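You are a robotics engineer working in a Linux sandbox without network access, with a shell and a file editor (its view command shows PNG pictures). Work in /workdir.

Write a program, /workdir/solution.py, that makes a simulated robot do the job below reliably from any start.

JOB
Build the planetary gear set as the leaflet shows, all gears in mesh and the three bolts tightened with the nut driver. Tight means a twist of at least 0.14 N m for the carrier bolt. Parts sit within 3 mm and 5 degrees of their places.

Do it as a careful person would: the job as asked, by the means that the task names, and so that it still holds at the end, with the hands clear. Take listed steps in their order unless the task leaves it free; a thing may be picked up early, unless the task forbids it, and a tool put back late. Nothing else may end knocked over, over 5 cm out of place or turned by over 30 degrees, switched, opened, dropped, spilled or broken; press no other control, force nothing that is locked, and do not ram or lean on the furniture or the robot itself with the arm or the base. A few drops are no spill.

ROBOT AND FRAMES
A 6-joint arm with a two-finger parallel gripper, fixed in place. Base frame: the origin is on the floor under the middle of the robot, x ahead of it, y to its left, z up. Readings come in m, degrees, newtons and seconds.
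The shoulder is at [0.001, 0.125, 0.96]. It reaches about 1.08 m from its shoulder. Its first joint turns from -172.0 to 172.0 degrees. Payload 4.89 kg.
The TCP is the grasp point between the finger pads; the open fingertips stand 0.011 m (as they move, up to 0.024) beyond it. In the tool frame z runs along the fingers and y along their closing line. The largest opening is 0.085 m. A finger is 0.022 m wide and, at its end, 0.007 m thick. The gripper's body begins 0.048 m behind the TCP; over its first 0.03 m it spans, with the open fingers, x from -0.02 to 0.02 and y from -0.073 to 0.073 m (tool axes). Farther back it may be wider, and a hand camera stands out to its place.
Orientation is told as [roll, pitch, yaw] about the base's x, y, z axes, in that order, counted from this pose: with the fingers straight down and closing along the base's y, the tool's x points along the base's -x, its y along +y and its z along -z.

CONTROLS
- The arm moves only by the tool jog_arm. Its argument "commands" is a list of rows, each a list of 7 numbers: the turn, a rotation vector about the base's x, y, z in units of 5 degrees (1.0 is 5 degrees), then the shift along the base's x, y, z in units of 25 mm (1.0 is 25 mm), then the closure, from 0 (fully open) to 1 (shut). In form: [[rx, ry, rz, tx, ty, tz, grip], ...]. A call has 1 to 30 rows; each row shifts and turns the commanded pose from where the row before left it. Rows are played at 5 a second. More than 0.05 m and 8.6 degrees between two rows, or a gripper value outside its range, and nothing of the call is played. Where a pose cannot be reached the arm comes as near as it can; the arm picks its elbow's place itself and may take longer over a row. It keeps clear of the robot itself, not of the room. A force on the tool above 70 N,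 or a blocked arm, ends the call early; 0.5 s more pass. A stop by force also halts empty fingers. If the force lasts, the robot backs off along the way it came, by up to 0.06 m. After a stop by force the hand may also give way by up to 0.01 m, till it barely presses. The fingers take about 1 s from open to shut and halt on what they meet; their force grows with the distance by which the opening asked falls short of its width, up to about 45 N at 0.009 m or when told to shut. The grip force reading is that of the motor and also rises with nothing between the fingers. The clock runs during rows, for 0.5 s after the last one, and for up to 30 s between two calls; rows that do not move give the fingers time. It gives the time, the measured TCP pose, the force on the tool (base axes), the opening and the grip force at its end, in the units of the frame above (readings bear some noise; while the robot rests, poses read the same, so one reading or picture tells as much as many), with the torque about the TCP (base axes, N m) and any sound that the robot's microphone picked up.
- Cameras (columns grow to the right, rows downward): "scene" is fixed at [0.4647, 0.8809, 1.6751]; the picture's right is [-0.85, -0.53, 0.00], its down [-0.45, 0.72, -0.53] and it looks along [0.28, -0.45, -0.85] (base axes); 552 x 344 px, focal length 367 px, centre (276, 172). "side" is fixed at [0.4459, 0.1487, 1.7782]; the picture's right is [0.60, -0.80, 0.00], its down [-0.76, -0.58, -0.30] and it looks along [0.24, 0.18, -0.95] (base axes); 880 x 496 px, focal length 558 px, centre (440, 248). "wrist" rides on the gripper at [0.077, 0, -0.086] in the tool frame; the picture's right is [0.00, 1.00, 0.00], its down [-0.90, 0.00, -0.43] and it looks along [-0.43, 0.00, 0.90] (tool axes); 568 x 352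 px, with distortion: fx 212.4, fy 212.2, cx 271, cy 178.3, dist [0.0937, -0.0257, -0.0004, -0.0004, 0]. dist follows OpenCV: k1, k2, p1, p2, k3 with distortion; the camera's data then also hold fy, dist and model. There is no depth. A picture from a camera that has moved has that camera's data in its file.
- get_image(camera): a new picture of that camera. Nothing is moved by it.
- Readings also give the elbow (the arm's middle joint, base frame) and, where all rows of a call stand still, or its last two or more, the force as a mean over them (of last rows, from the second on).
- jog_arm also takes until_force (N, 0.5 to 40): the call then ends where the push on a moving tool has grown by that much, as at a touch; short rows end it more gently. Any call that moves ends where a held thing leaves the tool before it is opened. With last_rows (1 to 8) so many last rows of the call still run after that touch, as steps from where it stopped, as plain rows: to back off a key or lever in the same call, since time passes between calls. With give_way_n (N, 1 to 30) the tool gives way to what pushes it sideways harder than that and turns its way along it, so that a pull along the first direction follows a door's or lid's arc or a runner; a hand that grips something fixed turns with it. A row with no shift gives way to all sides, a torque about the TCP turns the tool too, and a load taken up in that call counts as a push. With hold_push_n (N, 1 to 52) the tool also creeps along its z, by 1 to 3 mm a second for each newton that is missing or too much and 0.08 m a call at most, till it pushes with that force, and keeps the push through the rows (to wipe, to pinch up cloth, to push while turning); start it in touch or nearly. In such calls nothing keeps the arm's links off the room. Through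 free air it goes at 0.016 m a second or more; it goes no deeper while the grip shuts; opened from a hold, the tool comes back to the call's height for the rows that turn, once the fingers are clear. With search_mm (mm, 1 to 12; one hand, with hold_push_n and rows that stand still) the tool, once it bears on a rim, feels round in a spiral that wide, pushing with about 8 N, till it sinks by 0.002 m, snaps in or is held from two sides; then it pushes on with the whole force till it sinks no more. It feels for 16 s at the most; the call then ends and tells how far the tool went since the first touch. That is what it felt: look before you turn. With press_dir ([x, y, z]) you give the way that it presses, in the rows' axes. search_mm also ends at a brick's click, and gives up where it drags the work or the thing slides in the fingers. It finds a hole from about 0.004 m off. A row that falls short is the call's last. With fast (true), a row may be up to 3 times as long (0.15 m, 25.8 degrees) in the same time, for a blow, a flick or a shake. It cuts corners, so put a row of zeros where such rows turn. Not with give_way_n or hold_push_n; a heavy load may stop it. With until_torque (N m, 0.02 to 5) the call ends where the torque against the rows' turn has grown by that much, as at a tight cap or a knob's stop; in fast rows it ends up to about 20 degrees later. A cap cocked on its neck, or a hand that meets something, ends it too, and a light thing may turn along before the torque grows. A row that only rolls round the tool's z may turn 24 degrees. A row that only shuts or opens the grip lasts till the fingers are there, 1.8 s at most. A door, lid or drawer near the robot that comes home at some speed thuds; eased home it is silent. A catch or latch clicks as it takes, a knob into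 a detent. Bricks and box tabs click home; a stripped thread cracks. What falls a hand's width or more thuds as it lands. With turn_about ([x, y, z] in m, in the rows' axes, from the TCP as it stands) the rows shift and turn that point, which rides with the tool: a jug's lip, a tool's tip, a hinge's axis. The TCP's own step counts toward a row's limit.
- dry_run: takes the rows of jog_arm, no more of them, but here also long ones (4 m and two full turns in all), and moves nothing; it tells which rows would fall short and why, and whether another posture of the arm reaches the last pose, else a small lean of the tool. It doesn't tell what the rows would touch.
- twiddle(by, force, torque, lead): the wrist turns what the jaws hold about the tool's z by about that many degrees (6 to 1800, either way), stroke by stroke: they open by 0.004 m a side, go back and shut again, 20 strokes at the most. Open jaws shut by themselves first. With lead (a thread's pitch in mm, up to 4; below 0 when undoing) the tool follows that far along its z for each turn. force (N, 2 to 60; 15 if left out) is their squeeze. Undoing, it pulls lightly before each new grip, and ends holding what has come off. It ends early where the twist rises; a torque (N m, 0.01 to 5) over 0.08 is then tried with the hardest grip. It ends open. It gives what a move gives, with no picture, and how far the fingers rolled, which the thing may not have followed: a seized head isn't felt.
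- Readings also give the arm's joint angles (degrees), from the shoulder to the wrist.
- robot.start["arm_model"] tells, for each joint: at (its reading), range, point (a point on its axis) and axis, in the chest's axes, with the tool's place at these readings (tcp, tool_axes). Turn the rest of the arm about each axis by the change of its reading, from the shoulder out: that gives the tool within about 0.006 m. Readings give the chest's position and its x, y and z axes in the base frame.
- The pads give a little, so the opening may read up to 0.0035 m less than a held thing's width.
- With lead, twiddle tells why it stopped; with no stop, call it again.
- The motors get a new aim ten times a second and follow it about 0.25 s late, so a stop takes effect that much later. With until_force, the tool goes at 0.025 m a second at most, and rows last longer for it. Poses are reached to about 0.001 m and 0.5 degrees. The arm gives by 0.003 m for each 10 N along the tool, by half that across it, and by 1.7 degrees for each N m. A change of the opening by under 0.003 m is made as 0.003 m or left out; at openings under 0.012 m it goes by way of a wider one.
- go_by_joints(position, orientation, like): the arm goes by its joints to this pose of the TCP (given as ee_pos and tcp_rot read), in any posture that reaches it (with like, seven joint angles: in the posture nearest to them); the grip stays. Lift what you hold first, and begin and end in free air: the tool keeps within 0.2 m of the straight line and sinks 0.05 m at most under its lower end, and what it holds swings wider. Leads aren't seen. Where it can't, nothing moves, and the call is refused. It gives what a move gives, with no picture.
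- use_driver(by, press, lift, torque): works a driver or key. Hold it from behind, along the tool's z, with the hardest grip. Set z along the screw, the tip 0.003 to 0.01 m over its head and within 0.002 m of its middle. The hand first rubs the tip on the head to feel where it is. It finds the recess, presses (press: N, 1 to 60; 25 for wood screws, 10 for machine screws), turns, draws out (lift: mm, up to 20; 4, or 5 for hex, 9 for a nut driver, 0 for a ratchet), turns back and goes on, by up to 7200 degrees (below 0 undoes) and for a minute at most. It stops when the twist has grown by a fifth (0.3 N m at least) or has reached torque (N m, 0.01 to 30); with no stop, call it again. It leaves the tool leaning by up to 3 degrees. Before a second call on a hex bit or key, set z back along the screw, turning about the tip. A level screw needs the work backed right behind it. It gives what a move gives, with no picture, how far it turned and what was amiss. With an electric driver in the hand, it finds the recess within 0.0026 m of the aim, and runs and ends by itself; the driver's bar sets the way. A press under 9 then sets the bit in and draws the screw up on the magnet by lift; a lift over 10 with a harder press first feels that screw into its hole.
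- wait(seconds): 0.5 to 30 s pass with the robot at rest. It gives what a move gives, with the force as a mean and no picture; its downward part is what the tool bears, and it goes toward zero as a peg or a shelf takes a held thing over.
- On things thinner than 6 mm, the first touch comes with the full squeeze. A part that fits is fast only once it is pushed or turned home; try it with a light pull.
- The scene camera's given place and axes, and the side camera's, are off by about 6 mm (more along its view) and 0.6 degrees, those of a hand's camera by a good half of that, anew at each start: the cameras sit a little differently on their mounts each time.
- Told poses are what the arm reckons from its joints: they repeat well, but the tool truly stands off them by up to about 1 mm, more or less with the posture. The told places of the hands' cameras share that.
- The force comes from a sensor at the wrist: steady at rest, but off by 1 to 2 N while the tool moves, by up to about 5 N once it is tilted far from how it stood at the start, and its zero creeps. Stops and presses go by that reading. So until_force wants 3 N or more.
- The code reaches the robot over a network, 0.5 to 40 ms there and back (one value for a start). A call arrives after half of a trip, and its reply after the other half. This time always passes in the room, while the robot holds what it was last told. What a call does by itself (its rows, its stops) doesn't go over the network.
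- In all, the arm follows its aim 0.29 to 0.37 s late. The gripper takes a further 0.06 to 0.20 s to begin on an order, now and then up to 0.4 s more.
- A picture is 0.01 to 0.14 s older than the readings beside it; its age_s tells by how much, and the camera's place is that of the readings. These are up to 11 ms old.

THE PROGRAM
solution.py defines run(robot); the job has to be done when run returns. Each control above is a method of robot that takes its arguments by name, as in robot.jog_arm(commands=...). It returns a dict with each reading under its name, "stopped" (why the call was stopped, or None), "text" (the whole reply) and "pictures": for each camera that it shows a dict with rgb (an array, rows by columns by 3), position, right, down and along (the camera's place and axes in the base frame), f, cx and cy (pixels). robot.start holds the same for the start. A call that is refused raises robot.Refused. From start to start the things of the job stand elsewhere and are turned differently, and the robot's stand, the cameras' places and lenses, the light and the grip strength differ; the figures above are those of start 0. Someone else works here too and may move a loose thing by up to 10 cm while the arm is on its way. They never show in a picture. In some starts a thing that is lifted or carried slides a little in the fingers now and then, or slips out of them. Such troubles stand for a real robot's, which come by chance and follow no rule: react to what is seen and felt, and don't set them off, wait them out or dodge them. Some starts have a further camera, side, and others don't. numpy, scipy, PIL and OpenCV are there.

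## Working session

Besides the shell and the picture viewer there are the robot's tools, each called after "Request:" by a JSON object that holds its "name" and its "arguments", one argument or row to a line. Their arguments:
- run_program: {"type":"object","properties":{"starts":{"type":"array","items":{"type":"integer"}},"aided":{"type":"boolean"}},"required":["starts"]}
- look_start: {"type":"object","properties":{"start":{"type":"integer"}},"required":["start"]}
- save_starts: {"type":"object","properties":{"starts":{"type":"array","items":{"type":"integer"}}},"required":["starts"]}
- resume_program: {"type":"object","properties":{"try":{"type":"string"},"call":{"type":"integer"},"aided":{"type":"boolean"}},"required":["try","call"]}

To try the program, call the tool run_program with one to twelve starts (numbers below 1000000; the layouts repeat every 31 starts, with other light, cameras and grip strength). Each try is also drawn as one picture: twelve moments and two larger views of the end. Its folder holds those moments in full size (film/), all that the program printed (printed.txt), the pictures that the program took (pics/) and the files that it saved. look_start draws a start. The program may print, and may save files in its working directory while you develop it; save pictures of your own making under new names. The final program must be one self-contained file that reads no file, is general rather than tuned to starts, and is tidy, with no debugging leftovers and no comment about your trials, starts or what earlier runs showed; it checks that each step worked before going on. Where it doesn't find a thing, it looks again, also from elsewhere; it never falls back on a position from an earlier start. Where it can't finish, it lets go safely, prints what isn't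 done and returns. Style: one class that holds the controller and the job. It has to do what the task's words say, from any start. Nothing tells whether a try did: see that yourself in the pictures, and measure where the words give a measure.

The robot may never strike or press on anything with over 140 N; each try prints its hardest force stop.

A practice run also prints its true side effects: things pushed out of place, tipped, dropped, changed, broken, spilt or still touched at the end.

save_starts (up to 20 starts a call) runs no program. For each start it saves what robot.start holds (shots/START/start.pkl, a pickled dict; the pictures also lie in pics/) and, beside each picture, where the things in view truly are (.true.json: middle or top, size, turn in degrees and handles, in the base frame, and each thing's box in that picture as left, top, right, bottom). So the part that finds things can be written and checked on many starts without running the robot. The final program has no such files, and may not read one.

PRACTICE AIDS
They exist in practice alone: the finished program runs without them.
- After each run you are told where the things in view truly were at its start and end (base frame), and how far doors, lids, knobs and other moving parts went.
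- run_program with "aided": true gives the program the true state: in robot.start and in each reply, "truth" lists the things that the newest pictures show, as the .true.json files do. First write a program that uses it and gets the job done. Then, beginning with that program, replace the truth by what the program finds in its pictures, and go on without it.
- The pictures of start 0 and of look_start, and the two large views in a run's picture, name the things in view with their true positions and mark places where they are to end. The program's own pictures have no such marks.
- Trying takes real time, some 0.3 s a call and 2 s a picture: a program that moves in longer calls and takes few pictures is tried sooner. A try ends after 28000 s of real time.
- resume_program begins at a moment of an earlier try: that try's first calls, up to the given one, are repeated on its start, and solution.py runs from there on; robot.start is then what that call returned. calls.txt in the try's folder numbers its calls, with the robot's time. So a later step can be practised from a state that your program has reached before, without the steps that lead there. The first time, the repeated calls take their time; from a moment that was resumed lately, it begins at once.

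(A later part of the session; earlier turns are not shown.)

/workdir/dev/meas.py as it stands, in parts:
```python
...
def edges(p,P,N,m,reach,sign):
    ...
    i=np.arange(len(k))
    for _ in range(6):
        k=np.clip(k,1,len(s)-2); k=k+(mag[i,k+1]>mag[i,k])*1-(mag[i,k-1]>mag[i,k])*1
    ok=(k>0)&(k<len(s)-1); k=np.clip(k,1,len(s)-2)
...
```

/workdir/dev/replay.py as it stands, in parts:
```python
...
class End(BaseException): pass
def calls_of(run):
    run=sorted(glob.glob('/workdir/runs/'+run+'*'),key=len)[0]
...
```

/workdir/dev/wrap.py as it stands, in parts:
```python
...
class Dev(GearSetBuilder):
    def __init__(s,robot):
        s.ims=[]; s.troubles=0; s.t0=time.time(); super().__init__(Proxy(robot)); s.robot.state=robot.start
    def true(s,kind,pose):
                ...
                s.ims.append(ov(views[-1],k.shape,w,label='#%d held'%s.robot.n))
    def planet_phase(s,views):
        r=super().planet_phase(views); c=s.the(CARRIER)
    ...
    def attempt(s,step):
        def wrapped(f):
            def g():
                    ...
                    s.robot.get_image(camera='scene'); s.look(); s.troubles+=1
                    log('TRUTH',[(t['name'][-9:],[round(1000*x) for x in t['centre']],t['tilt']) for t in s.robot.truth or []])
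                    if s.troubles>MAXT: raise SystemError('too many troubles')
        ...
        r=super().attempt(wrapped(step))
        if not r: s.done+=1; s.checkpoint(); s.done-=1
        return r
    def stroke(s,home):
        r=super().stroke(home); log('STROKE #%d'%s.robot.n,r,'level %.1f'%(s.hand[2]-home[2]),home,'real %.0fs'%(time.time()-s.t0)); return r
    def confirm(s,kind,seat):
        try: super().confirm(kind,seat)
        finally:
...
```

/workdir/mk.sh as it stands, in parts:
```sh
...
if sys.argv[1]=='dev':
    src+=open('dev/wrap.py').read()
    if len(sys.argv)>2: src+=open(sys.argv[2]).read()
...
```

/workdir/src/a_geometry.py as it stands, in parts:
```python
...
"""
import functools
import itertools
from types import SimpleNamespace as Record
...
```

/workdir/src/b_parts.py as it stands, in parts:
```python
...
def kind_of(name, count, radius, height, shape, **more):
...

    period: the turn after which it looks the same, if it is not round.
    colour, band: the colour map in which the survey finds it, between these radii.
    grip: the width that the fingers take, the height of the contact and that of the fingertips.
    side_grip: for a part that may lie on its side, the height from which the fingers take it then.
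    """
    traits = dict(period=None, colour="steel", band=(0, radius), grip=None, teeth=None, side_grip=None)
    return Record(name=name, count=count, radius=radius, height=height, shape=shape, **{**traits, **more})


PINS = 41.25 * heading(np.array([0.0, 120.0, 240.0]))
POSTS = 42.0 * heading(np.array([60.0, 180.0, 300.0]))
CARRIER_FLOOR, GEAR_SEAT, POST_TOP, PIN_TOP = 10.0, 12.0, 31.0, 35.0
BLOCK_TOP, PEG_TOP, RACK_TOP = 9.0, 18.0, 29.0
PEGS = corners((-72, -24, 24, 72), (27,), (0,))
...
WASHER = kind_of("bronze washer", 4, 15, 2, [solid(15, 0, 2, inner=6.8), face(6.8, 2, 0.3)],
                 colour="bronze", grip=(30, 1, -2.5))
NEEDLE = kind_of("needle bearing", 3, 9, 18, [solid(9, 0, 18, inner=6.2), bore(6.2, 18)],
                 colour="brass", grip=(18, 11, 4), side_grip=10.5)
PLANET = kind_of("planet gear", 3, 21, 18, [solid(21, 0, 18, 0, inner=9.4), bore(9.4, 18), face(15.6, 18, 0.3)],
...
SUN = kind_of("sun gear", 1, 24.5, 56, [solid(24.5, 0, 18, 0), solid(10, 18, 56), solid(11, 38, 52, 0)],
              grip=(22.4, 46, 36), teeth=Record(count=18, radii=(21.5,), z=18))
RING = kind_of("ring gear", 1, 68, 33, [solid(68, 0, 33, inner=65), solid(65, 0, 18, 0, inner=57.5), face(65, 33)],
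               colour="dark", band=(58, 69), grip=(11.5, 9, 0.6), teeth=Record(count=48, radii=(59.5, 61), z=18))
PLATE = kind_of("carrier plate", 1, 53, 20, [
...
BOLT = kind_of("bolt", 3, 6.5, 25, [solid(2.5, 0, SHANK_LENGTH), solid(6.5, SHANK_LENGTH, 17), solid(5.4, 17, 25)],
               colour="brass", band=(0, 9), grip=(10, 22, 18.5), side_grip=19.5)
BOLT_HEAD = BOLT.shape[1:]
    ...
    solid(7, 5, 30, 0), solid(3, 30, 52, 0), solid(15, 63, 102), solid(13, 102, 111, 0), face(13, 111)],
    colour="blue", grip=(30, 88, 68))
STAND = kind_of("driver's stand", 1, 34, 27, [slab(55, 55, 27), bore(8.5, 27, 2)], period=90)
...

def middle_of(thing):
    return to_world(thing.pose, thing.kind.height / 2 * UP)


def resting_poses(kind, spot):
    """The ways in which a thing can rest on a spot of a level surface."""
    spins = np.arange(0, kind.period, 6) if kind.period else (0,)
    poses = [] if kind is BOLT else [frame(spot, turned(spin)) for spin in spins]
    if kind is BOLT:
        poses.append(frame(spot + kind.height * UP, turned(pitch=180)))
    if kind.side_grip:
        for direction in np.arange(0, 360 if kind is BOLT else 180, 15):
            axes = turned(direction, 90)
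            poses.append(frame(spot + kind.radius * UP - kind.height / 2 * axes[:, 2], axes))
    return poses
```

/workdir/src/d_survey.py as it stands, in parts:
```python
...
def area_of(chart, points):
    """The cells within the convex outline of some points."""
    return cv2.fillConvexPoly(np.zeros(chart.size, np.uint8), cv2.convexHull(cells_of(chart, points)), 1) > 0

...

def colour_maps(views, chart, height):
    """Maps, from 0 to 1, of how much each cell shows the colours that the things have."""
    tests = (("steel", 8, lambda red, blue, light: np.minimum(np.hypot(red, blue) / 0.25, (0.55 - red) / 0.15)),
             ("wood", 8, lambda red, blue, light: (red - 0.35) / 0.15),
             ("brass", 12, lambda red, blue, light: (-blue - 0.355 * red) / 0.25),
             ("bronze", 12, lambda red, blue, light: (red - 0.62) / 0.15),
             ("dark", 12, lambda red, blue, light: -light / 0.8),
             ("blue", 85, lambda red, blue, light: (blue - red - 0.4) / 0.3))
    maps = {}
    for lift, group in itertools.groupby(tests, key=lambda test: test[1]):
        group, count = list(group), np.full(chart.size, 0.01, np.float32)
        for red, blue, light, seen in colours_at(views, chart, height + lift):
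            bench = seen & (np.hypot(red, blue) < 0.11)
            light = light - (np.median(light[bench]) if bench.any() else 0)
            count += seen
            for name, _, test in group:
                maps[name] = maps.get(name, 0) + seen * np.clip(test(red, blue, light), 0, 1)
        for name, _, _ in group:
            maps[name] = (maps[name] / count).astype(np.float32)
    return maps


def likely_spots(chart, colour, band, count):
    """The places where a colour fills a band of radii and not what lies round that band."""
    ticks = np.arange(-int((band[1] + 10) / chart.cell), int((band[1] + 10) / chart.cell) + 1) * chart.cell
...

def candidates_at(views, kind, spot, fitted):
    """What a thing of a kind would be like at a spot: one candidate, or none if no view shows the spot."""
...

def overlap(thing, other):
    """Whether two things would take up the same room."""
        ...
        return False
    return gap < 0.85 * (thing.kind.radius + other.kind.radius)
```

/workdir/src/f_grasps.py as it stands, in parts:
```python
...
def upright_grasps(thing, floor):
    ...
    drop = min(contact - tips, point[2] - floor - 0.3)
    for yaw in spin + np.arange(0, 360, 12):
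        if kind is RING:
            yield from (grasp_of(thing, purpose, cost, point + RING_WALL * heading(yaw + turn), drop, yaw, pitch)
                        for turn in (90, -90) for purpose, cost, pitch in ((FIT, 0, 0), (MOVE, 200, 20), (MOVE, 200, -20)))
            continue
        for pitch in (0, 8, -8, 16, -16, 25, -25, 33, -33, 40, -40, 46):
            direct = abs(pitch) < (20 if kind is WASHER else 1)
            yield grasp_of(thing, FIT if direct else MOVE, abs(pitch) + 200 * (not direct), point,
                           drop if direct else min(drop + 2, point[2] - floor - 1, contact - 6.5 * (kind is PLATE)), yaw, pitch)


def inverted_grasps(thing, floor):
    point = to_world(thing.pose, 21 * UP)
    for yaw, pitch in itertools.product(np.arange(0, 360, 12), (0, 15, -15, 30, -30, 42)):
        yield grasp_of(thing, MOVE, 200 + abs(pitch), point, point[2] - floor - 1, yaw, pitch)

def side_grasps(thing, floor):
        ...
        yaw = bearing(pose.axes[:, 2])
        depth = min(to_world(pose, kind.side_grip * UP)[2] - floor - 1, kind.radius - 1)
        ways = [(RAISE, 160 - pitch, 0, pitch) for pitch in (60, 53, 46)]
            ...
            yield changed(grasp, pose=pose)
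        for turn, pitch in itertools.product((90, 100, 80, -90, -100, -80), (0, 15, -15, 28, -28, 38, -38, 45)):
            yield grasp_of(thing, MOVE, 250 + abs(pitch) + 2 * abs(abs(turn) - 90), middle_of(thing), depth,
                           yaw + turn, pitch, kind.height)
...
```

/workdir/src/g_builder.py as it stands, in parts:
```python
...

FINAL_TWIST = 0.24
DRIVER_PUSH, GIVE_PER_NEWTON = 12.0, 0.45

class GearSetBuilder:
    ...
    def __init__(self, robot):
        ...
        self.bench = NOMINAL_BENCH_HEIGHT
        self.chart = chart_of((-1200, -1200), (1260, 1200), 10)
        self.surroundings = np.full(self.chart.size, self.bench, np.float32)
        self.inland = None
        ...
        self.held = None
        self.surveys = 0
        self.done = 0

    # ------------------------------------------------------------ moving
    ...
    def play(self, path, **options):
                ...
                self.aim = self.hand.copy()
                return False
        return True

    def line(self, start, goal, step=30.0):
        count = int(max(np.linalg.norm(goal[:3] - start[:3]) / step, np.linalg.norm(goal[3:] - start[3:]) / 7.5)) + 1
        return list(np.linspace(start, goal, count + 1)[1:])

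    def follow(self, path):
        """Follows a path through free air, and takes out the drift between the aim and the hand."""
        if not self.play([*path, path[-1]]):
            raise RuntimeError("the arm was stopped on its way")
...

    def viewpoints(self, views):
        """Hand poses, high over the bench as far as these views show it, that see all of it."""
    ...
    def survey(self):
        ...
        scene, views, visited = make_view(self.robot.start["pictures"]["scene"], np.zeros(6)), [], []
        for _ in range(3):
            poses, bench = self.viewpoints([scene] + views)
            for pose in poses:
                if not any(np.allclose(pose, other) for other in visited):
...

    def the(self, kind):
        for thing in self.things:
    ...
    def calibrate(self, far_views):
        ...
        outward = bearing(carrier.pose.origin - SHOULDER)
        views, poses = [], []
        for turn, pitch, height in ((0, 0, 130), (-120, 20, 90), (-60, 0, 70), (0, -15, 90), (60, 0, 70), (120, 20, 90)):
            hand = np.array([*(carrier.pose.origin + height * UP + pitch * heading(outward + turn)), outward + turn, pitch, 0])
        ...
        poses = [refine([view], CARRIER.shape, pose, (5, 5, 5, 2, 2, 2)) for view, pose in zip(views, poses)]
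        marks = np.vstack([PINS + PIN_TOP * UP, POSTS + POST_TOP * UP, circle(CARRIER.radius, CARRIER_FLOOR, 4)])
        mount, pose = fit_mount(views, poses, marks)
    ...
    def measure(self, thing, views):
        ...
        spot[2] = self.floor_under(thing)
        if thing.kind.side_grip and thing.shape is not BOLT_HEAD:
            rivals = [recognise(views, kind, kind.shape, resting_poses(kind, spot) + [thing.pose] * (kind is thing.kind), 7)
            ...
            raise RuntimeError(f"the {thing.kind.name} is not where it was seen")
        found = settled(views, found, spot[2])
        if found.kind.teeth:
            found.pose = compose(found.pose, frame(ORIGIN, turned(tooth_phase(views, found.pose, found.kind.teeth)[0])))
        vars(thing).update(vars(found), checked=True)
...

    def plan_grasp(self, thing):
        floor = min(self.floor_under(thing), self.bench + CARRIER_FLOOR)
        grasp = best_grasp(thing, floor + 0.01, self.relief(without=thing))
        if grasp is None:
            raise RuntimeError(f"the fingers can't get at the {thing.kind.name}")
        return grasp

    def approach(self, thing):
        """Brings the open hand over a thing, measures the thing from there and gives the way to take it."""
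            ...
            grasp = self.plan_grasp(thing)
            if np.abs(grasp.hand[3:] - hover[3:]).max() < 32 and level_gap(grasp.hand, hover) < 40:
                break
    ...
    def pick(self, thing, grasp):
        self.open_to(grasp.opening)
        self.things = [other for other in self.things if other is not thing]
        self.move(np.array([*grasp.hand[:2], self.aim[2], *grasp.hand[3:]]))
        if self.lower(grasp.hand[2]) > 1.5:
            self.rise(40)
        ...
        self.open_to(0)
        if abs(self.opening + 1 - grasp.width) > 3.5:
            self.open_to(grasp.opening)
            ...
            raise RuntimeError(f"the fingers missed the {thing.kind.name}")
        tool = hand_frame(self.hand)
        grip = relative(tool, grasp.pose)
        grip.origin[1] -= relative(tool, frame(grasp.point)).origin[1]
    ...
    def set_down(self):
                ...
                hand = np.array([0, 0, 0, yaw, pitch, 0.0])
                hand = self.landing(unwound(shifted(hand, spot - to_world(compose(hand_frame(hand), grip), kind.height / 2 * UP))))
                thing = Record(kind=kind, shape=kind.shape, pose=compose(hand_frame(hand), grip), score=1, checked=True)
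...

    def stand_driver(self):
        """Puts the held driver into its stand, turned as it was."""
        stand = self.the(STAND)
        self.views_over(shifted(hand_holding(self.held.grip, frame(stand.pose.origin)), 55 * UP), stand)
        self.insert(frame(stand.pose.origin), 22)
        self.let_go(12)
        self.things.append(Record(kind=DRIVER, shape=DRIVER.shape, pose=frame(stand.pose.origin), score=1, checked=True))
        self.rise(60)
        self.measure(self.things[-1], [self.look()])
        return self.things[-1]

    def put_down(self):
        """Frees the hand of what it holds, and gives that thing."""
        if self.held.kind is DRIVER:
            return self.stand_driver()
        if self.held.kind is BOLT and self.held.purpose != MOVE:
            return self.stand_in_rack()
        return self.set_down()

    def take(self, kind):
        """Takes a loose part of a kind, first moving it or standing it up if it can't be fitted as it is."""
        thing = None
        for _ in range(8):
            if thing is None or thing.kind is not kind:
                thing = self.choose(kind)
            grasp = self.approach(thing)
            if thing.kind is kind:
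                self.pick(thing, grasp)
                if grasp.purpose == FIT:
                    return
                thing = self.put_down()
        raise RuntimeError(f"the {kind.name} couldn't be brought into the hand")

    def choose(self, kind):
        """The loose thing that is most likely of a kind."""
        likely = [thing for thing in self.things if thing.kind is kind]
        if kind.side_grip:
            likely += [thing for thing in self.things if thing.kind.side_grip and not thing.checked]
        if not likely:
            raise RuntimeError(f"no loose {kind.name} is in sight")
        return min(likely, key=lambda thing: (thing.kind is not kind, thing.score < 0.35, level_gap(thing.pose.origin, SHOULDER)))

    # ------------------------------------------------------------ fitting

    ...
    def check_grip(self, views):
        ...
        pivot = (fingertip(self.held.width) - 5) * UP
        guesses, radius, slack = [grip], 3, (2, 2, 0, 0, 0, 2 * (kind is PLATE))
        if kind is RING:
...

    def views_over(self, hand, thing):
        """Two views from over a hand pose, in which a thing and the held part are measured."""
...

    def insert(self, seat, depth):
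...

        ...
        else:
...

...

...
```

View /tmp/o.png

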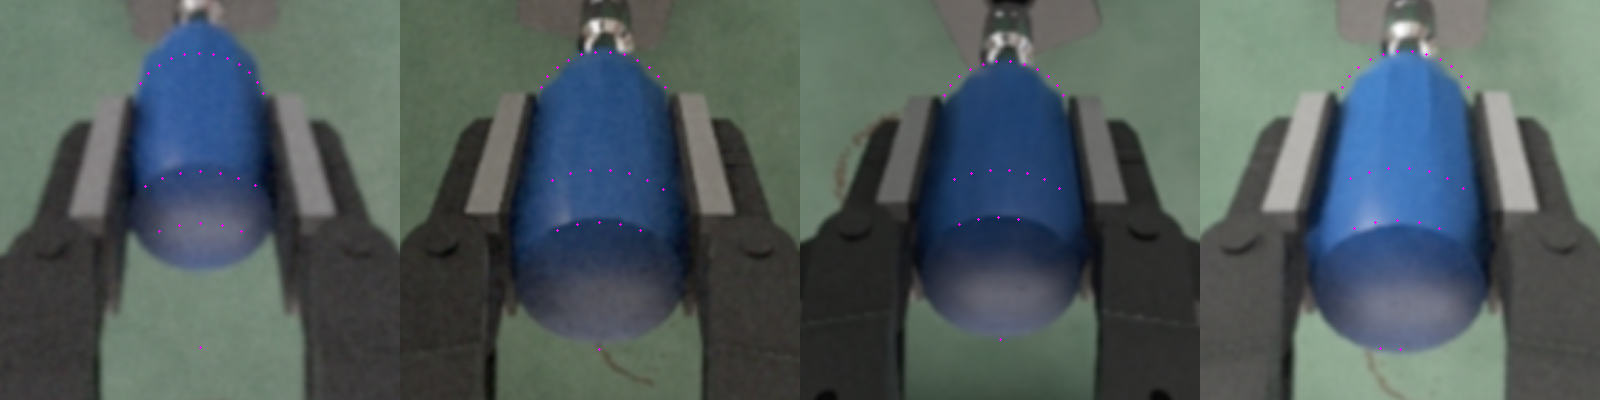

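```bash
cd /workdir && cp -r src /tmp/src_before && cat > /tmp/ed.py <<'E'
def sub(path,old,new,count=1):
    s=open('/workdir/'+path).read()
    assert s.count(old)>=1,(path,old)
    assert count!=1 or s.count(old)==1,('many',path,old)
    open('/workdir/'+path,'w').write(s.replace(old,new))
def between(path,a,b,new):
    s=open('/workdir/'+path).read(); i=s.index(a); j=s.index(b,i) if b else len(s)
    open('/workdir/'+path,'w').write(s[:i]+new+s[j:])
E
cp /tmp/ed.py dev/ed.py; cat > /tmp/e1.py <<'E'
exec(open('/workdir/dev/ed.py').read())
P='src/b_parts.py'
between(P,'    period: the turn after','PINS = ','''    period: the turn after which it looks the same, if it is not round.
    colour, band: the colour map in which the survey finds it, between these radii.
    middle: the height of the middle of its bulk.
    grip: the width that the fingers take, the height of the contact and that of the fingertips.
    leans, side_grip: how its axis leans when it lies on its side, and from which height the fingers take it then.
    drop: how far over its seat it is let go, where the fingers have no room to follow.
    """
    traits = dict(period=None, colour="steel", band=(0, radius), middle=height / 2, grip=None, teeth=None,
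                  leans=(), side_grip=None, drop=0.0)
    return Record(name=name, count=count, radius=radius, height=height, shape=shape, **{**traits, **more})


''')
sub(P,'grip=(30, 1, -2.5))','grip=(30, 1, -2.5), drop=5.0)')
sub(P,'grip=(18, 11, 4), side_grip=10.5)','grip=(18, 11, 4), leans=(90,), side_grip=10.5)')
sub(P,'''              grip=(22.4, 46, 36), teeth=Record(count=18, radii=(21.5,), z=18))''','''              middle=16, grip=(22.4, 46, 36), teeth=Record(count=18, radii=(21.5,), z=18), leans=(90, 110), side_grip=36)''')
sub(P,'''               colour="dark", band=(58, 69), grip=(11.5, 9, 0.6), teeth=Record(count=48, radii=(59.5, 61), z=18))''','''               colour="dark", band=(58, 69), grip=(11.5, 9, 0.6), teeth=Record(count=48, radii=(59.5, 61), z=18), drop=11.0)''')
sub(P,'grip=(10, 22, 18.5), side_grip=19.5)','grip=(10, 22, 18.5), leans=(85,), side_grip=19.5)')
sub(P,'''    colour="blue", grip=(30, 88, 68))''','''    colour="blue", middle=85, grip=(30, 88, 68), leans=(84,), side_grip=72)''')
between(P,'def middle_of',None,'''def middle_of(thing):
    return to_world(thing.pose, thing.kind.middle * UP)


def resting_poses(kind, spot):
    """The ways in which a thing can rest on a spot of a level surface."""
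    spins = np.arange(0, kind.period, 6) if kind.period else (0,)
    poses = [frame(spot, turned(spin)) for spin in spins]
    if kind is BOLT:
        poses = [frame(spot + kind.height * UP, turned(pitch=180))]
    for lean in kind.leans:
        tipped = frame(-kind.middle * turned(0, lean)[:, 2], turned(0, lean))
        lift = -np.vstack(bodies(kind.shape, tipped))[:, 2].min()
        poses += [compose(frame(spot + lift * UP, turned(direction)), tipped)
                  for direction in np.arange(0, 180 if kind is NEEDLE else 360, 15)]
    return poses
''')
P='src/d_survey.py'
sub(P,'''    return cv2.fillConvexPoly(np.zeros(chart.size, np.uint8), cv2.convexHull(cells_of(chart, points)), 1) > 0''',
'''    cells = ((points[:, :2] - chart.low) / chart.cell).round().astype(np.int32)
    return cv2.fillConvexPoly(np.zeros(chart.size, np.uint8), cv2.convexHull(cells), 1) > 0


def footprint(chart, thing):
    return area_of(chart, np.vstack(bodies(thing.shape, thing.pose)))''')
between(P,'def colour_maps','def likely_spots','''def colour_maps(views, chart, height):
    """Maps, from 0 to 1, of how much each cell shows the colours that the things have at their heights."""
    tests = dict(steel=lambda red, blue, light: np.minimum(np.hypot(red, blue) / 0.25, (0.55 - red) / 0.15),
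                 wood=lambda red, blue, light: (red - 0.35) / 0.15,
                 brass=lambda red, blue, light: (-blue - 0.355 * red) / 0.25,
                 bronze=lambda red, blue, light: (red - 0.62) / 0.15,
                 dark=lambda red, blue, light: -light / 0.8,
                 blue=lambda red, blue, light: (blue - red - 0.4) / 0.3)
    layers = {}
    for lift, names in ((8, ("steel", "wood")), (12, ("brass", "bronze", "dark")), (20, ("brass", "dark", "blue")), (85, ("blue",))):
        sums, count = np.zeros((len(names), *chart.size), np.float32), np.full(chart.size, 0.01, np.float32)
        for red, blue, light, seen in colours_at(views, chart, height + lift):
            bench = seen & (np.hypot(red, blue) < 0.11)
            light = light - (np.median(light[bench]) if bench.any() else 0)
            sums += [seen * np.clip(tests[name](red, blue, light), 0, 1) for name in names]
            count += seen
        layers.update({(name, lift): layer for name, layer in zip(names, sums / count)})
    return dict(steel=layers["steel", 8], wood=layers["wood", 8], bronze=layers["bronze", 12], dark=layers["dark", 12],
                brass=np.maximum(layers["brass", 12], 0.6 * layers["steel", 8]),
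                brass_on_wood=np.maximum(layers["brass", 20], layers["dark", 20]),
                blue=np.maximum(layers["blue", 20], layers["blue", 85]))


''')
between(P,'def candidates_at','def overlap','''def spots_for(kind, chart, maps, things, bare, count):
    """The places at which it is worth looking for a kind, given the larger things."""
    standing = [thing.pose.origin * [1, 1, 0] for thing in things if thing.kind is DRIVER and lean_of(thing.pose) < 45]
    if kind is STAND and standing:
        return standing
    if kind.colour != "brass":
        return likely_spots(chart, maps[kind.colour], kind.band, count + 4)
    known = np.any([bare, *(footprint(chart, thing) for thing in things)], axis=0)
    enclosed = depth_within(chart, depth_within(chart, ~known) < 25) > 29
    spots = likely_spots(chart, maps["brass"] * enclosed, kind.band, count + 3)
    for block in (thing for thing in things if thing.kind is BLOCK):
        spots += likely_spots(chart, maps["brass_on_wood"] * footprint(chart, block), kind.band, 3)
    return spots


def candidates_at(views, kind, spot, fitted):
    """What a thing of a kind would be like at a spot: one candidate, or none if no view shows the spot."""
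    views = best_views(views, spot + kind.height / 2 * UP)
    shape, guesses = kind.shape, resting_poses(kind, spot)
    if kind is CARRIER and fitted:
        shape = assembly_shape(fitted)
        guesses = [frame(spot, turned(fitted[-1].carrier_spin + turn)) for turn in range(-60, 60, 6)]
    return [recognise(views, kind, shape, guesses, 11 if kind.leans else 8)] if views else []


def find_things(views, chart, bench, bare, known, fitted, held):
    """The things on the bench, other than the fitted and held parts; known ones are also sought where they were."""
    def missing(kind):
        return kind.count - sum(part.kind is kind for part in (*things, *fitted, *held))

    maps = colour_maps(views, chart, bench)
    things = find_block(views, chart, maps["wood"], bench)
    for group in ((CARRIER, RING, PLATE), (DRIVER,), (STAND,), (SUN, PLANET, THRUST), (WASHER,), (NEEDLE, BOLT)):
        count, candidates = sum(map(missing, group)), []
        for kind in filter(missing, group):
            for spot in spots_for(kind, chart, maps, things, bare, count):
                candidates += candidates_at(views, kind, spot + floor_at(spot, bench, things) * UP, fitted)
            for thing in (thing for thing in known if thing.kind is kind):
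                showing = best_views(views, middle_of(thing))
                candidates += [recognise(showing, kind, thing.shape, [thing.pose], 4)] if showing else []
        for thing in sorted(candidates, key=lambda thing: -thing.score):
            spare = 2 * (thing.kind.colour == "brass")
            least = 0.15 if thing.kind in (CARRIER, STAND) else 0.22
            if thing.score > least and missing(thing.kind) + spare > 0 and not any(overlap(thing, other) for other in things):
                things.append(thing)
                gaps = level_gap(chart.points, middle_of(thing))
                for colour in maps.values():
                    colour[(gaps < thing.kind.radius + 5) & (gaps > thing.kind.band[0] - 8)] = 0
    return things


''')
P='src/f_grasps.py'
sub(P,'''    for yaw in spin + np.arange(0, 360, 12):
''','''    for yaw in spin + np.arange(0, 360, 15 if kind is RING else 12):
''')
sub(P,'''floor - 1, kind.radius - 1)''','''floor - 1, kind.radius - 1, 10)''')
sub(P,'''        for turn, pitch in itertools.product((90, 100, 80, -90, -100, -80), (0, 15, -15, 28, -28, 38, -38, 45)):
''','''        crosswise = (90, 100, 80, -90, -100, -80) if kind.height < 30 else ()
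        for turn, pitch in itertools.product(crosswise, (0, 15, -15, 28, -28, 38, -38, 45)):
''')
P='src/g_builder.py'
sub(P,'''        self.chart = chart_of((-1200, -1200), (1260, 1200), 10)
        self.surroundings''','''        self.chart = ROOM
        self.bench_seen = np.zeros(ROOM.size, bool)
        self.surroundings''')
sub(P,'''FINAL_TWIST = 0.24
''','''ROOM = chart_of((-1200, -1200), (1260, 1200), 10)
FINAL_TWIST = 0.24
''')
sub(P,'''        self.surveys = 0
        self.done = 0
''','''        self.empty_spots = []
        self.seat_in_doubt = False
        self.surveys = 0
''')
between(P,'    def viewpoints','    def the(','''    def viewpoints(self):
        """Hand poses, high over the bench as far as it has been seen, that show all of it."""
        bench = ROOM.points[self.bench_seen]
        if len(bench) == 0:
            raise RuntimeError("the bench is not in sight")
        from_walls = depth_within(ROOM, area_of(ROOM, np.vstack([bench, SHOULDER])))
        from_bench = depth_within(ROOM, ~area_of(ROOM, bench))
        poses = []
        for radius, step, pitch in ((500, 20, 10), (650, -16, 10), (790, 13, 0)):
            for yaw in np.arange(-150, 150, abs(step))[::np.sign(step)] + (self.surveys * 0.4 * step) % abs(step):
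                point = SHOULDER * [1, 1, 0] + radius * heading(yaw) + (self.bench + 230) * UP
                if look_up(ROOM, from_walls, point) > 70 and look_up(ROOM, from_bench, point) < 40:
                    poses.append(np.array([*point, yaw, pitch, 0.0]))
        return poses

    def survey(self):
        """Looks over the whole bench and notes where everything is."""
        if not self.held:
            self.open_to(FULL_OPENING)
        scene, views, visited = make_view(self.robot.start["pictures"]["scene"], np.zeros(6)), [], []
        for _ in range(4):
            self.bench_seen |= bare_bench([scene] + views, ROOM, self.bench)
            for pose in self.viewpoints():
                if not any(np.allclose(pose, other) for other in visited):
                    self.travel(pose)
                    views.append(self.past_load(self.look()))
                    visited.append(pose)
        self.surveys += 1
        self.take_stock(views)
        return views

    def take_stock(self, views):
        """Finds the things in the views, and takes all else that isn't bench for an obstacle."""
        bench = ROOM.points[self.bench_seen]
        chart = chart_of(bench.min(axis=0) - 80, bench.max(axis=0) + 80, 2.0)
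        bare = bare_bench(views, chart, self.bench)
        self.things = find_things(views, chart, self.bench, bare, self.things, self.fitted, [self.held] if self.held else [])
        top = area_of(chart, chart.points[bare])
        floor = area_of(chart, np.vstack([chart.points[bare], SHOULDER])) & ~top
        for thing in self.things:
            bare |= depth_within(chart, ~footprint(chart, thing)) < (70 if thing.kind is DRIVER else 14)
        depth = depth_within(chart, ~bare & ~floor)
        bulky = depth_within(chart, depth < 14) < 16
        self.surroundings = (self.bench + bulky * np.interp(depth, [0, 20, 150], [8, 88, 270])).astype(np.float32)
        self.chart, self.inland = chart, depth_within(chart, top)

''')
between(P,'        views, poses = [], []\n        for turn, pitch, height','        marks = np.vstack','''        views = [self.look_from(np.array([*(carrier.pose.origin + height * UP + pitch * heading(outward + turn)),
                                          outward + turn, pitch, 0.0]))
                 for turn, pitch, height in ((0, 0, 130), (-120, 20, 90), (-60, 0, 70), (0, -15, 90), (60, 0, 70), (120, 20, 90))]
        views += best_views(far_views, carrier.pose.origin, 2)

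        def sightings(spin):
            guesses = [nudged(carrier.pose, np.array([0, 0, lift, 0, 0, spin + turn]))
                       for lift in (-8, -4, 0, 4, 8) for turn in (-4, 0, 4)]
            return [recognise([view], CARRIER, CARRIER.shape, guesses, 16) for view in views]

        found = max(sightings(0), sightings(60), key=lambda found: sum(thing.score for thing in found))
        views, poses = [view for view, thing in zip(views, found) if thing.score > 0.45], [
            refine([view], CARRIER.shape, thing.pose, (5, 5, 5, 2, 2, 2)) for view, thing in zip(views, found) if thing.score > 0.45]
        if len(views) < 6:
            raise RuntimeError("the carrier is not where it was seen")
''')
between(P,'        if thing.kind.side_grip and thing.shape is not BOLT_HEAD:','        found = settled(','''        small = thing.kind.colour == "brass"
        if small and thing.shape is not BOLT_HEAD:
            rivals = [recognise(views, kind, kind.shape, resting_poses(kind, spot) + [thing.pose] * (kind is thing.kind), 16)
                      for kind in (NEEDLE, BOLT)]
        else:
            rivals = [recognise(views, thing.kind, thing.shape, self.near(thing), 8)]
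        found = max(rivals, key=lambda rival: rival.score)
        if found.score < (0.3 if small or thing.kind is RING or lean_of(thing.pose) > 45 else 0.4):
            self.empty_spots.append(spot)
            raise RuntimeError(f"the {thing.kind.name} is not where it was seen")
''')
sub(P,'''        if found.kind.teeth:
''','''        if found.kind.teeth and lean_of(found.pose) < 45:
''')
between(P,'    def plan_grasp','        for _ in range(3):\n            self.open_to(max','''    def plan_grasp(self, thing):
        floor = min(self.floor_under(thing), self.bench + CARRIER_FLOOR)
        return best_grasp(thing, floor + 0.01, self.relief(without=thing))

    def approach(self, thing):
        """Brings the open hand over a thing and measures it from there; gives the way to take it, if there is one."""
        grasp = self.plan_grasp(thing)
''')
sub(P,'''        for _ in range(3):
            self.open_to(max(grasp.opening, 50))
''','''        for _ in range(3 if grasp else 0):
            self.open_to(max(grasp.opening, 50))
''')
sub(P,'''            if np.abs(grasp.hand[3:] - hover[3:]).max() < 32 and level_gap(grasp.hand, hover) < 40:''','''            if not grasp or np.abs(grasp.hand[3:] - hover[3:]).max() < 32 and level_gap(grasp.hand, hover) < 40:''')
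sub(P,'''        self.things = [other for other in self.things if other is not thing]
        self.move(np.array([*grasp.hand[:2], self.aim[2], *grasp.hand[3:]]))
        if self.lower(grasp.hand[2]) > 1.5:''','''        self.move(np.array([*grasp.hand[:2], self.aim[2], *grasp.hand[3:]]))
        if self.lower(grasp.hand[2]) > 2:''')
sub(P,'''        if abs(self.opening + 1 - grasp.width) > 3.5:''','''        if abs(self.opening + 1 - grasp.width) > (5 if grasp.purpose == MOVE else 3.5):''')
sub(P,'''        tool = hand_frame(self.hand)
        grip = relative(tool, grasp.pose)''','''        self.things = [other for other in self.things if other is not thing]
        tool = hand_frame(self.hand)
        grip = relative(tool, grasp.pose)''')
sub(P,'''to_world(compose(hand_frame(hand), grip), kind.height / 2 * UP))))''','''to_world(compose(hand_frame(hand), grip), kind.middle * UP))))''')
between(P,'    def stand_driver','    # ------------------------------------------------------------ fitting','''    def stand_driver(self):
        """Puts the held driver into its stand."""
        stand = self.the(STAND)
        goal = self.way_to_seat(stand, frame(ORIGIN), np.arange(0, 360, 10))
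        self.views_over(shifted(hand_holding(self.held.grip, compose(stand.pose, goal)), 55 * UP), stand)
        pose = compose(stand.pose, goal)
        self.insert(pose, 22)
        self.let_go(12)
        self.things.append(Record(kind=DRIVER, shape=DRIVER.shape, pose=pose, score=1, checked=True))
        self.rise(60)
        self.measure(self.things[-1], [self.look()])
        return self.things[-1]

    def put_down(self):
        """Frees the hand of what it holds, and gives that thing."""
        if self.held.kind is DRIVER and self.held.purpose != MOVE:
            return self.stand_driver()
        if self.held.kind is BOLT and self.held.purpose != MOVE:
            return self.stand_in_rack()
        return self.set_down()

    def take(self, kind):
        """Takes a loose part of a kind, first moving it or standing it up if it can't be used as it is."""
        waiting = self.candidates(kind)
        for _ in range(12):
            if not waiting:
                break
            thing = waiting.pop(0)
            grasp = self.approach(thing)
            if grasp and thing.kind is kind:
                self.pick(thing, grasp)
                if grasp.purpose == FIT:
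                    return
                waiting.insert(0, self.put_down())
        raise RuntimeError(f"there is no {kind.name} in sight that the fingers can take")

    def candidates(self, kind):
        """The loose things that may be of a kind, the likeliest first."""
        def doubt(thing):
            misleading = any(level_gap(spot, middle_of(thing)) < 10 for spot in self.empty_spots)
            return misleading, thing.score < 0.35, thing.kind is not kind, level_gap(thing.pose.origin, SHOULDER)

        alike = [thing for thing in self.things
                 if thing.kind is kind or thing.kind.colour == kind.colour == "brass" and not thing.checked]
        return sorted(alike, key=doubt)

''')
between(P,'        guesses, radius, slack = [grip], 3','    def views_over','''        if kind is RING:
            guesses = [nudged(grip, np.array([0, 0, 0, sag, 0, turn]), pivot)
                       for sag in np.arange(-4, 4.1, 0.5) for turn in np.arange(-3, 3.1, 0.75)]
            grip = refine(local, kind.shape, search(local, kind.shape, guesses, 0), (0.3, 0.3, 0.2, 1, 0.5, 1), pivot)
        elif kind is not BOLT and self.held.purpose == FIT:
            slides = [frame(grip.origin + slide * UP, grip.axes) for slide in np.arange(-2, 15, 0.5)]
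            slid = search(local, kind.shape, slides, 0 if kind is DRIVER else 1)
            if kind is DRIVER or slid.origin[2] - grip.origin[2] > 2.9:
                grip = slid
            if kind is not DRIVER:
                grip = refine(local, kind.shape, search(local, kind.shape, [grip], 3, 0.5), (2, 2, 0, 0, 0, 2 * (kind is PLATE)))
        self.held.grip = grip

''')
between(P,'    def insert','    def start_thread','''    def insert(self, seat, depth):
        """Lowers the held part into a seat that it meets at a depth above it, feeling round if it lands on a rim."""
        kind = self.held.kind
        height = hand_holding(self.held.grip, seat)[2]
        enough = 2 if kind in (PLATE, BOLT, DRIVER) else max(depth - 8, depth / 2)
        tries = [(shift, 0) for shift in np.vstack([ORIGIN, circle(1.0, count=4), circle(1.8, count=6)])]
        if abs(self.held.grip.axes[2, 2]) < 0.95:
            tries = [(shift, 0) for shift in corners((0,), (0, 1.3, -1.3), (0, 1.7, -1.7, 3.4, -3.4, 5.1, -5.1))[:, ::-1]]
        elif kind in (SUN, RING):
            tries[5:5] = [(ORIGIN, share * 360 / kind.teeth.count) for share in (0.2, -0.2, 0.4, -0.4)]
        for shift, turn in tries:
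            self.bring(frame(seat.origin + (depth + 3) * UP + turned(self.aim[3]) @ shift, turned(turn) @ seat.axes))
            left = self.lower(height - 1.5, 8) - 1.5
            if 2 < left < depth - 5:
                left = self.lower(height - 1.5, 15) - 1.5
            if left < enough:
                return
            self.move(np.array([*self.aim[:2], height + depth + 3, *self.aim[3:]]))
        raise RuntimeError(f"the {kind.name} doesn't go into its seat")

    def bring_to_seat(self, kind, seat, depth):
        """Takes a part and lets it go in a seat, which is given in the carrier's frame."""
        self.take(kind)
        if kind is RING:
            self.check_grip([self.look()])
        carrier = self.the(CARRIER)
        period = kind.period or (360 / kind.teeth.count if kind.teeth else 5)
        goal = self.way_to_seat(carrier, frame(seat.origin + kind.drop * UP, seat.axes), np.arange(0, 360, period))
        hover = hand_holding(self.held.grip, compose(carrier.pose, goal))
        self.seat_in_doubt = True
        views = self.views_over(shifted(hover, max(depth + 12, 35) * UP), carrier)
        if kind in (SUN, RING):
            ratio = PLANET.teeth.count / kind.teeth.count * (1 if kind is RING else -1)
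            goal = self.way_to_seat(carrier, goal, ratio * self.planet_phase(views) + period * np.arange(-1, 2))
        self.insert(compose(carrier.pose, goal), depth - kind.drop)
        if kind is BOLT:
            self.start_thread()
        else:
            self.let_go(4 if kind is RING else 6)
        self.rise(45)

''')
between(P,'        return score_of(suited([view], kind), shape, pose) > 0.3','    # ------------------------------------------------------------ tightening','''        teeth_show = not kind.teeth or tooth_phase([view], compose(pose, seat), kind.teeth)[1] > 0.07
        return teeth_show and score_of(suited([view], kind), shape, pose) > 0.33 and level_gap(pose.origin, carrier.pose.origin) < 2.2

    def seen_in_seat(self, kind, seat):
        """Whether a part is seen in its seat from where the hand is, or else from another side."""
        others = [unwound(shifted(self.aim + turn * YAW, 10 * UP)) for turn in (90, -90)]
        views = itertools.chain([self.look()], map(self.look_from, filter(reachable, others)))
        return any(self.sits(kind, seat, view) for view in views)

    def fit(self, kind, seat, depth):
        """Fits a part into a seat, unless an earlier try has left one there."""
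        if self.seat_in_doubt:
            over = to_world(self.the(CARRIER).pose, seat.origin + (kind.height + 50) * UP)
            self.travel(np.array([*over, bearing(over - SHOULDER), 0.0, 0.0]))
        if not (self.seat_in_doubt and self.seen_in_seat(kind, seat)):
            self.bring_to_seat(kind, seat, depth)
            if not self.seen_in_seat(kind, seat):
                raise RuntimeError(f"the {kind.name} doesn't sit in its seat")
        self.seat_in_doubt, carrier = False, self.the(CARRIER)
        self.fitted.append(Record(kind=kind, seat=seat, carrier_spin=spin_of(carrier.pose)))
        carrier.shape = assembly_shape(self.fitted)

''')
between(P,'        home = to_world(carrier.pose, seat.origin) + self','    def stroke','''        shifts = itertools.cycle(np.vstack([circle(1.3, count=6), ORIGIN, circle(2.6, count=8), ORIGIN]))
        shift, lowest = ORIGIN, np.inf
        for _ in range(26):
            reach = self.held.grip.origin[2]
            if reach > fingertip(self.held.width) + DRIVER.grip[2] + 6:
                raise RuntimeError("the nut driver has slid in the fingers")
            home = to_world(carrier.pose, seat.origin) + shift + reach * UP
            if self.stroke(home):
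                self.rise(25)
                bolt = next(part for part in self.fitted if part.kind is BOLT and level_gap(part.seat.origin, post) < 1)
                bolt.seat = frame(post + TIGHT_TIP * UP)
                carrier.shape = assembly_shape(self.fitted)
                return
            level = self.hand[2] - home[2]
            if level > SOCKET_DEPTH - 3:
                shift, lowest = shift if level < lowest - 0.3 else next(shifts), min(lowest, level)
            self.check_grip([self.look()])
        raise RuntimeError("a bolt doesn't come tight")

''')
sub(P,'''        return False

    # ------------------------------------------------------------ the job
''','''        return False

    def put_driver_back(self):
        if not self.held and lean_of(self.the(DRIVER).pose) > 45:
            self.take(DRIVER)
        if self.held:
            self.stand_driver()

    # ------------------------------------------------------------ the job
''')
sub(P,'lambda: self.held and self.stand_driver()','self.put_driver_back')
between(P,'    def recover','    def attempt','''    def recover(self):
        """Draws the hand back, puts down what it still holds and looks over the bench anew."""
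        self.back_off()
        if self.held:
            with contextlib.suppress(RuntimeError):
                self.put_down()
            self.back_off()
        self.survey()
        if self.held:
            self.put_down()

''')
sub(P,'        for _ in range(5):\n            try:','        for _ in range(6):\n            try:')
sub(P,'list(self.steps())[self.done:]','list(self.steps())')
sub(P,'            self.done += 1\n','')
sub('src/a_geometry.py','import functools\n','import contextlib\nimport functools\n')
P='dev/wrap.py'
sub(P,"s.ims=[]; s.troubles=0;","s.done=0; s.ims=[]; s.troubles=0;")
sub(P,"if not r: s.done+=1; s.checkpoint(); s.done-=1\n        return r","if not r: s.done+=1; s.checkpoint()\n        return r\n    def steps(s): return list(super().steps())[s.done:]")
sub(P,"def confirm(s,kind,seat):\n        try: super().confirm(kind,seat)","def seen_in_seat(s,kind,seat):\n        try: return super().seen_in_seat(kind,seat)")
sub(P,"round(1000*x) for x in t['centre']],t['tilt']) for t in s.robot.truth or []])","round(1000*x) for x in t['centre']],t['tilt']) for t in s.robot.truth or []])")
sub(P,"""    def planet_phase(s,views):""","""    def insert(s,seat,depth):
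        n=s.robot.n; k=s.held.kind.name
        try: super().insert(seat,depth)
        finally: log('INSERT #%d'%s.robot.n,k,'lowerings',sum('until_force' in c[1] for c in s.robot.calls[-(s.robot.n-n):]),'left %.1f'%(s.hand[2]-hand_holding(s.held.grip,seat)[2]) if s.held else '')
    def planet_phase(s,views):""")
E
python3 /tmp/e1.py && ./mk.sh dev && echo ok
```

```text
ok
```

```bash
cd /workdir && cat > /tmp/e2.py <<'E'
exec(open('/workdir/dev/ed.py').read())
P='src/g_builder.py'
sub(P,'''        """Puts the held driver into its stand."""
        stand = self.the(STAND)
        goal = self.way_to_seat(stand, frame(ORIGIN), np.arange(0, 360, 10))
''','''        """Puts the held driver into its stand, turned as it was if it came from there."""
        stand = self.the(STAND)
        goal = self.way_to_seat(stand, frame(ORIGIN), [-spin_of(stand.pose)] if self.held.purpose == FIT else np.arange(0, 360, 10))
''')
sub(P,'kind in (PLATE, BOLT, DRIVER) else','kind in (PLATE, BOLT) else')
sub(P,'DRIVER.grip[2] + 6','DRIVER.grip[2] + 8')
E
python3 /tmp/e2.py; cat > /tmp/a.py <<'E'
exec(open('/workdir/dev/pre.py').read())
import re
from multiprocessing import Pool
def job(run):
    out=[]; T=open('/workdir/runs/%s/log.txt'%run).read()
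    r,calls=calls_of(run)
    for m in re.finditer(r'CONFIRM #(\d+) .*\nCK (\d+)',T):
        d=dev_at(run,int(m[2])); v=views_at(run,[int(m[1])])[0]
        st=list(GearSetBuilder.steps(d))[d.done]
        if not st[0].startswith('fit'): continue
        kind,seat,_=st[1].args; c=d.the(CARRIER); GearSetBuilder.sits(d,kind,seat,v)
        shape=[changed(piece, weight=0) for piece in c.shape] + placed(kind.shape, seat); pose=refine(suited([v], kind), shape, c.pose, (2, 2, 0, 0, 0, 0))
        out.append((kind.name,score_of(suited([v],kind),shape,pose),level_gap(pose.origin,c.pose.origin),tooth_phase([v],compose(pose,seat),kind.teeth)[1] if kind.teeth else 0))
    return out
R=sum(Pool(6).map(job,['023_start%d'%s for s in (0,1,2,4,5,7,10,13,14,19,21,28)]),[])
for k in dict.fromkeys(r[0] for r in R):
    a=np.array([r[1:] for r in R if r[0]==k]); print(k,len(a),'score',np.sort(a[:,0])[-6:],'clarity',np.sort(a[:,2])[-4:])
E
nproc; time python3 /tmp/a.py 2>&1 | tail -20 | cut -c1-300
```

```text
2
Traceback (most recent call last):
  File "/tmp/a.py", line 15, in <module>
    R=sum(Pool(6).map(job,['023_start%d'%s for s in (0,1,2,4,5,7,10,13,14,19,21,28)]),[])
          ~~~~~~~~~~~^^^^^^^^^^^^^^^^^^^^^^^^^^^^^^^^^^^^^^^^^^^^^^^^^^^^^^^^^^^^^^^^
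_pickle.PicklingError: Can't pickle <function job at 0x7ff63f2937e0>: import of module 'sol' failed
real	0m1.493s
user	0m0.899s
sys	0m0.193s
```

```bash
cd /workdir && sed -i 's/Pool(6).map(job/map(job/' /tmp/a.py && sed -i "s/^    out=\[\]; T=/    out=[]; T=/" /tmp/a.py && sed -i 's/^def calls_of(run):/import functools\n@functools.lru_cache(None)\ndef calls_of(run):/' dev/replay.py && time python3 /tmp/a.py 2>&1 | tail -20 | cut -c1-300
```

```text
Traceback (most recent call last):
  File "/tmp/a.py", line 15, in <module>
    R=sum(map(job,['023_start%d'%s for s in (0,1,2,4,5,7,10,13,14,19,21,28)]),[])
  File "/tmp/a.py", line 9, in job
    st=list(GearSetBuilder.steps(d))[d.done]
       ~~~~~~~~~~~~~~~~~~~~~~~~~~~~~^^^^^^^^
IndexError: list index out of range
real	0m3.935s
user	0m3.331s
sys	0m0.196s
```

```bash
cd /workdir && sed -i "s/st=list(GearSetBuilder.steps(d))\[d.done\]/st=(list(GearSetBuilder.steps(d))+[('x',)])[d.done]/" /tmp/a.py && time python3 /tmp/a.py 2>&1 | tail -20 | cut -c1-300
```

```text
bronze washer 36 score [0.1  0.1  0.11 0.11 0.22 0.26] clarity [0. 0. 0. 0.]
needle bearing 36 score [0.24 0.27 0.27 0.29 0.31 0.33] clarity [0. 0. 0. 0.]
planet gear 36 score [0.38 0.4  0.4  0.41 0.48 0.52] clarity [0.02 0.04 0.04 0.04]
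sun gear 12 score [-0.01  0.01  0.04  0.05  0.06  0.1 ] clarity [0.05 0.05 0.05 0.05]
ring gear 12 score [0.17 0.18 0.18 0.2  0.23 0.23] clarity [0.02 0.02 0.02 0.02]
carrier plate 4 score [0.12 0.19 0.19 0.26] clarity [0. 0. 0. 0.]
bolt 12 score [0.   0.   0.   0.   0.09 0.1 ] clarity [0. 0. 0. 0.]
real	0m28.162s
user	0m24.279s
sys	0m1.047s
```

```bash
cd /workdir && cat > /tmp/e2.py <<'E'
exec(open('/workdir/dev/ed.py').read())
P='src/g_builder.py'
sub(P,'''        return teeth_show and score_of(suited([view], kind), shape, pose) > 0.33 and level_gap(pose.origin, carrier.pose.origin) < 2.2''',
'''        outline_shows = score_of(suited([view], kind), shape, pose) > (0.28 if kind is BOLT else 0.39)
        return teeth_show and outline_shows and level_gap(pose.origin, carrier.pose.origin) < 2.2''')
E
python3 /tmp/e2.py; cat > /tmp/a.py <<'E'
exec(open('/workdir/dev/pre.py').read())
import re,time
for s in (1,4,14,19,21,28):
    run='023_start%d'%s; T=open('/workdir/runs/%s/log.txt'%run).read()
    n=int(re.search(r'STOCK #(\d+)',T)[1]); r,calls=calls_of(run)
    class F: Refused=Exception; start=calls[0][2]
    d=Dev(F); vs=sv(run,n); d.bench_seen=bare_bench(vs,ROOM,740)
    for cal in (0,1):
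        t=time.time(); d.take_stock(vs if cal else [mounted(v,np.zeros(6)) for v in vs])
        print(s,cal,'%.0fs'%(time.time()-t),'; '.join('%s %.2f'%(t.kind.name.split()[-1][:3] if 'bea' not in t.kind.name and 'gear' not in t.kind.name else t.kind.name[:3],t.score)+(' %s L%.0f'%(middle_of(t)[:2].round().astype(int),lean_of(t.pose)) if t.kind.colour=='brass' and cal else '') for t in d.things))
        if not cal: d.things=[]
E
time python3 /tmp/a.py 2>&1 | tail -20 | cut -c1-600
```

```text
1 0 16s blo 0.33; pla 0.85; rin 0.57; car 0.24; dri 0.63; sta 0.20; pla 0.83; pla 0.82; pla 0.79; thr 0.62; sun 0.50; was 0.85; was 0.84; was 0.79; was 0.55; nee 0.77; nee 0.69; bol 0.55; nee 0.36; bol 0.31; bol 0.29; bol 0.28; nee 0.28; bol 0.24
1 1 18s blo 0.83; pla 0.86; rin 0.76; car 0.75; dri 0.80; sta 0.46; thr 0.91; pla 0.87; pla 0.84; pla 0.82; sun 0.70; was 0.89; was 0.87; was 0.86; was 0.84; nee 0.78 [621 252] L0; nee 0.73 [858 460] L0; nee 0.66 [880 603] L0; bol 0.55 [557 416] L84; bol 0.50 [796 391] L86; bol 0.39 [611 672] L85; bol 0.24 [691 630] L95; bol 0.24 [588 537] L86
4 0 13s blo 0.66; pla 0.81; rin 0.41; car 0.24; dri 0.74; sta 0.41; sun 0.93; thr 0.92; pla 0.91; pla 0.78; pla 0.76; was 0.82; was 0.81; was 0.75; was 0.74; nee 0.67; nee 0.50; nee 0.45; bol 0.40; bol 0.39; nee 0.38; nee 0.31; bol 0.30; bol 0.26
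4 1 12s blo 0.81; pla 0.82; rin 0.73; car 0.67; dri 0.75; sta 0.52; thr 0.93; pla 0.92; sun 0.90; pla 0.84; pla 0.75; was 0.83; was 0.81; was 0.80; was 0.74; nee 0.67 [610 826] L0; nee 0.64 [510 630] L83; nee 0.51 [506 432] L87; bol 0.50 [522 465] L85; nee 0.48 [580 658] L0; bol 0.47 [820 491] L83; bol 0.41 [477 667] L83; nee 0.23 [1006  183] L91
14 0 14s blo 0.75; pla 0.77; rin 0.74; car 0.65; dri 0.74; sta 0.45; pla 0.81; thr 0.77; pla 0.73; pla 0.65; sun 0.51; was 0.75; was 0.70; was 0.70; was 0.69; nee 0.70; nee 0.67; nee 0.61; bol 0.54; bol 0.37; bol 0.37; nee 0.27; bol 0.24
14 1 15s blo 0.81; pla 0.81; rin 0.79; car 0.71; dri 0.76; sta 0.41; thr 0.91; pla 0.87; pla 0.87; pla 0.80; sun 0.50; was 0.84; was 0.80; was 0.79; was 0.77; nee 0.78 [551 485] L0; nee 0.77 [480 584] L0; nee 0.74 [746 535] L0; bol 0.53 [553 423] L84; bol 0.46 [510 571] L77; bol 0.44 [692 628] L83; bol 0.27 [674   5] L180; bol 0.25 [643 681] L95
19 0 16s blo 0.79; rin 0.80; pla 0.77; car 0.77; dri 0.79; sta 0.30; thr 0.93; pla 0.88; pla 0.83; sun 0.80; pla 0.76; was 0.79; was 0.67; was 0.65; was 0.64; nee 0.73; nee 0.72; nee 0.69; nee 0.41; bol 0.40; bol 0.37; nee 0.36; bol 0.29; bol 0.28; bol 0.26
19 1 15s blo 0.83; pla 0.86; car 0.80; rin 0.78; dri 0.79; sta 0.44; thr 0.93; pla 0.86; pla 0.79; sun 0.78; pla 0.75; was 0.88; was 0.85; was 0.84; was 0.82; nee 0.80 [750 485] L0; nee 0.74 [523 451] L0; nee 0.73 [740 642] L0; bol 0.59 [694 310] L83; bol 0.58 [534 576] L83; bol 0.51 [563 495] L77; nee 0.37 [ 909 -101] L0; nee 0.36 [932 -95] L86; bol 0.26 [601 519] L87; bol 0.25 [ 921 -111] L84
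21 0 17s blo 0.75; pla 0.75; car 0.69; rin 0.61; dri 0.65; sta 0.18; pla 0.82; thr 0.81; pla 0.71; pla 0.68; sun 0.55; was 0.73; was 0.71; was 0.67; was 0.67; nee 0.71; nee 0.66; nee 0.60; bol 0.39; bol 0.37; bol 0.33; bol 0.26
21 1 16s blo 0.77; pla 0.77; car 0.70; rin 0.59; dri 0.67; sta 0.19; thr 0.87; pla 0.86; pla 0.76; pla 0.72; sun 0.59; was 0.74; was 0.73; was 0.71; was 0.69; nee 0.71 [462 628] L0; nee 0.70 [703 475] L0; nee 0.63 [596 743] L0; bol 0.44 [472 519] L82; bol 0.36 [414 629] L88; bol 0.34 [551 686] L86
28 0 15s blo 0.73; pla 0.79; car 0.66; rin 0.65; dri 0.68; sta 0.32; thr 0.78; pla 0.71; pla 0.71; pla 0.71; sun 0.54; was 0.72; was 0.71; was 0.70; was 0.62; nee 0.82; nee 0.67; nee 0.63; bol 0.56; bol 0.48; bol 0.42; bol 0.25; bol 0.23; nee 0.22
28 1 14s blo 0.78; pla 0.84; car 0.67; rin 0.65; dri 0.68; sta 0.34; thr 0.87; pla 0.78; pla 0.77; pla 0.71; sun 0.59; was 0.76; was 0.75; was 0.73; was 0.67; nee 0.81 [500 513] L0; nee 0.67 [752 731] L0; nee 0.64 [563 765] L0; bol 0.54 [522 623] L180; bol 0.50 [800 391] L83; bol 0.41 [832 326] L87; bol 0.27 [568 780] L75
real	3m8.231s
user	2m54.880s
sys	0m2.362s
```

```bash
cd /workdir && cat > /tmp/e2.py <<'E'
exec(open('/workdir/dev/ed.py').read())
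P='src/d_survey.py'
sub(P,'''        count, candidates = sum(map(missing, group)), []
''','''        count, candidates = sum(map(missing, group)), []
        if group[0] is WASHER:
            tall = [points for thing in things if thing.kind in (SUN, DRIVER) for points in bodies(thing.shape, thing.pose)]
            views = [hidden(view, tall) for view in views]
''')
sub(P,'''    return gap < 0.85 * (thing.kind.radius + other.kind.radius)''','''    return gap < 0.85 * (thing.kind.radius + other.kind.radius) + 12 * (thing.score < 0.3)''')
E
python3 /tmp/e2.py; ./mk.sh dev
```

```text
(no output)
```

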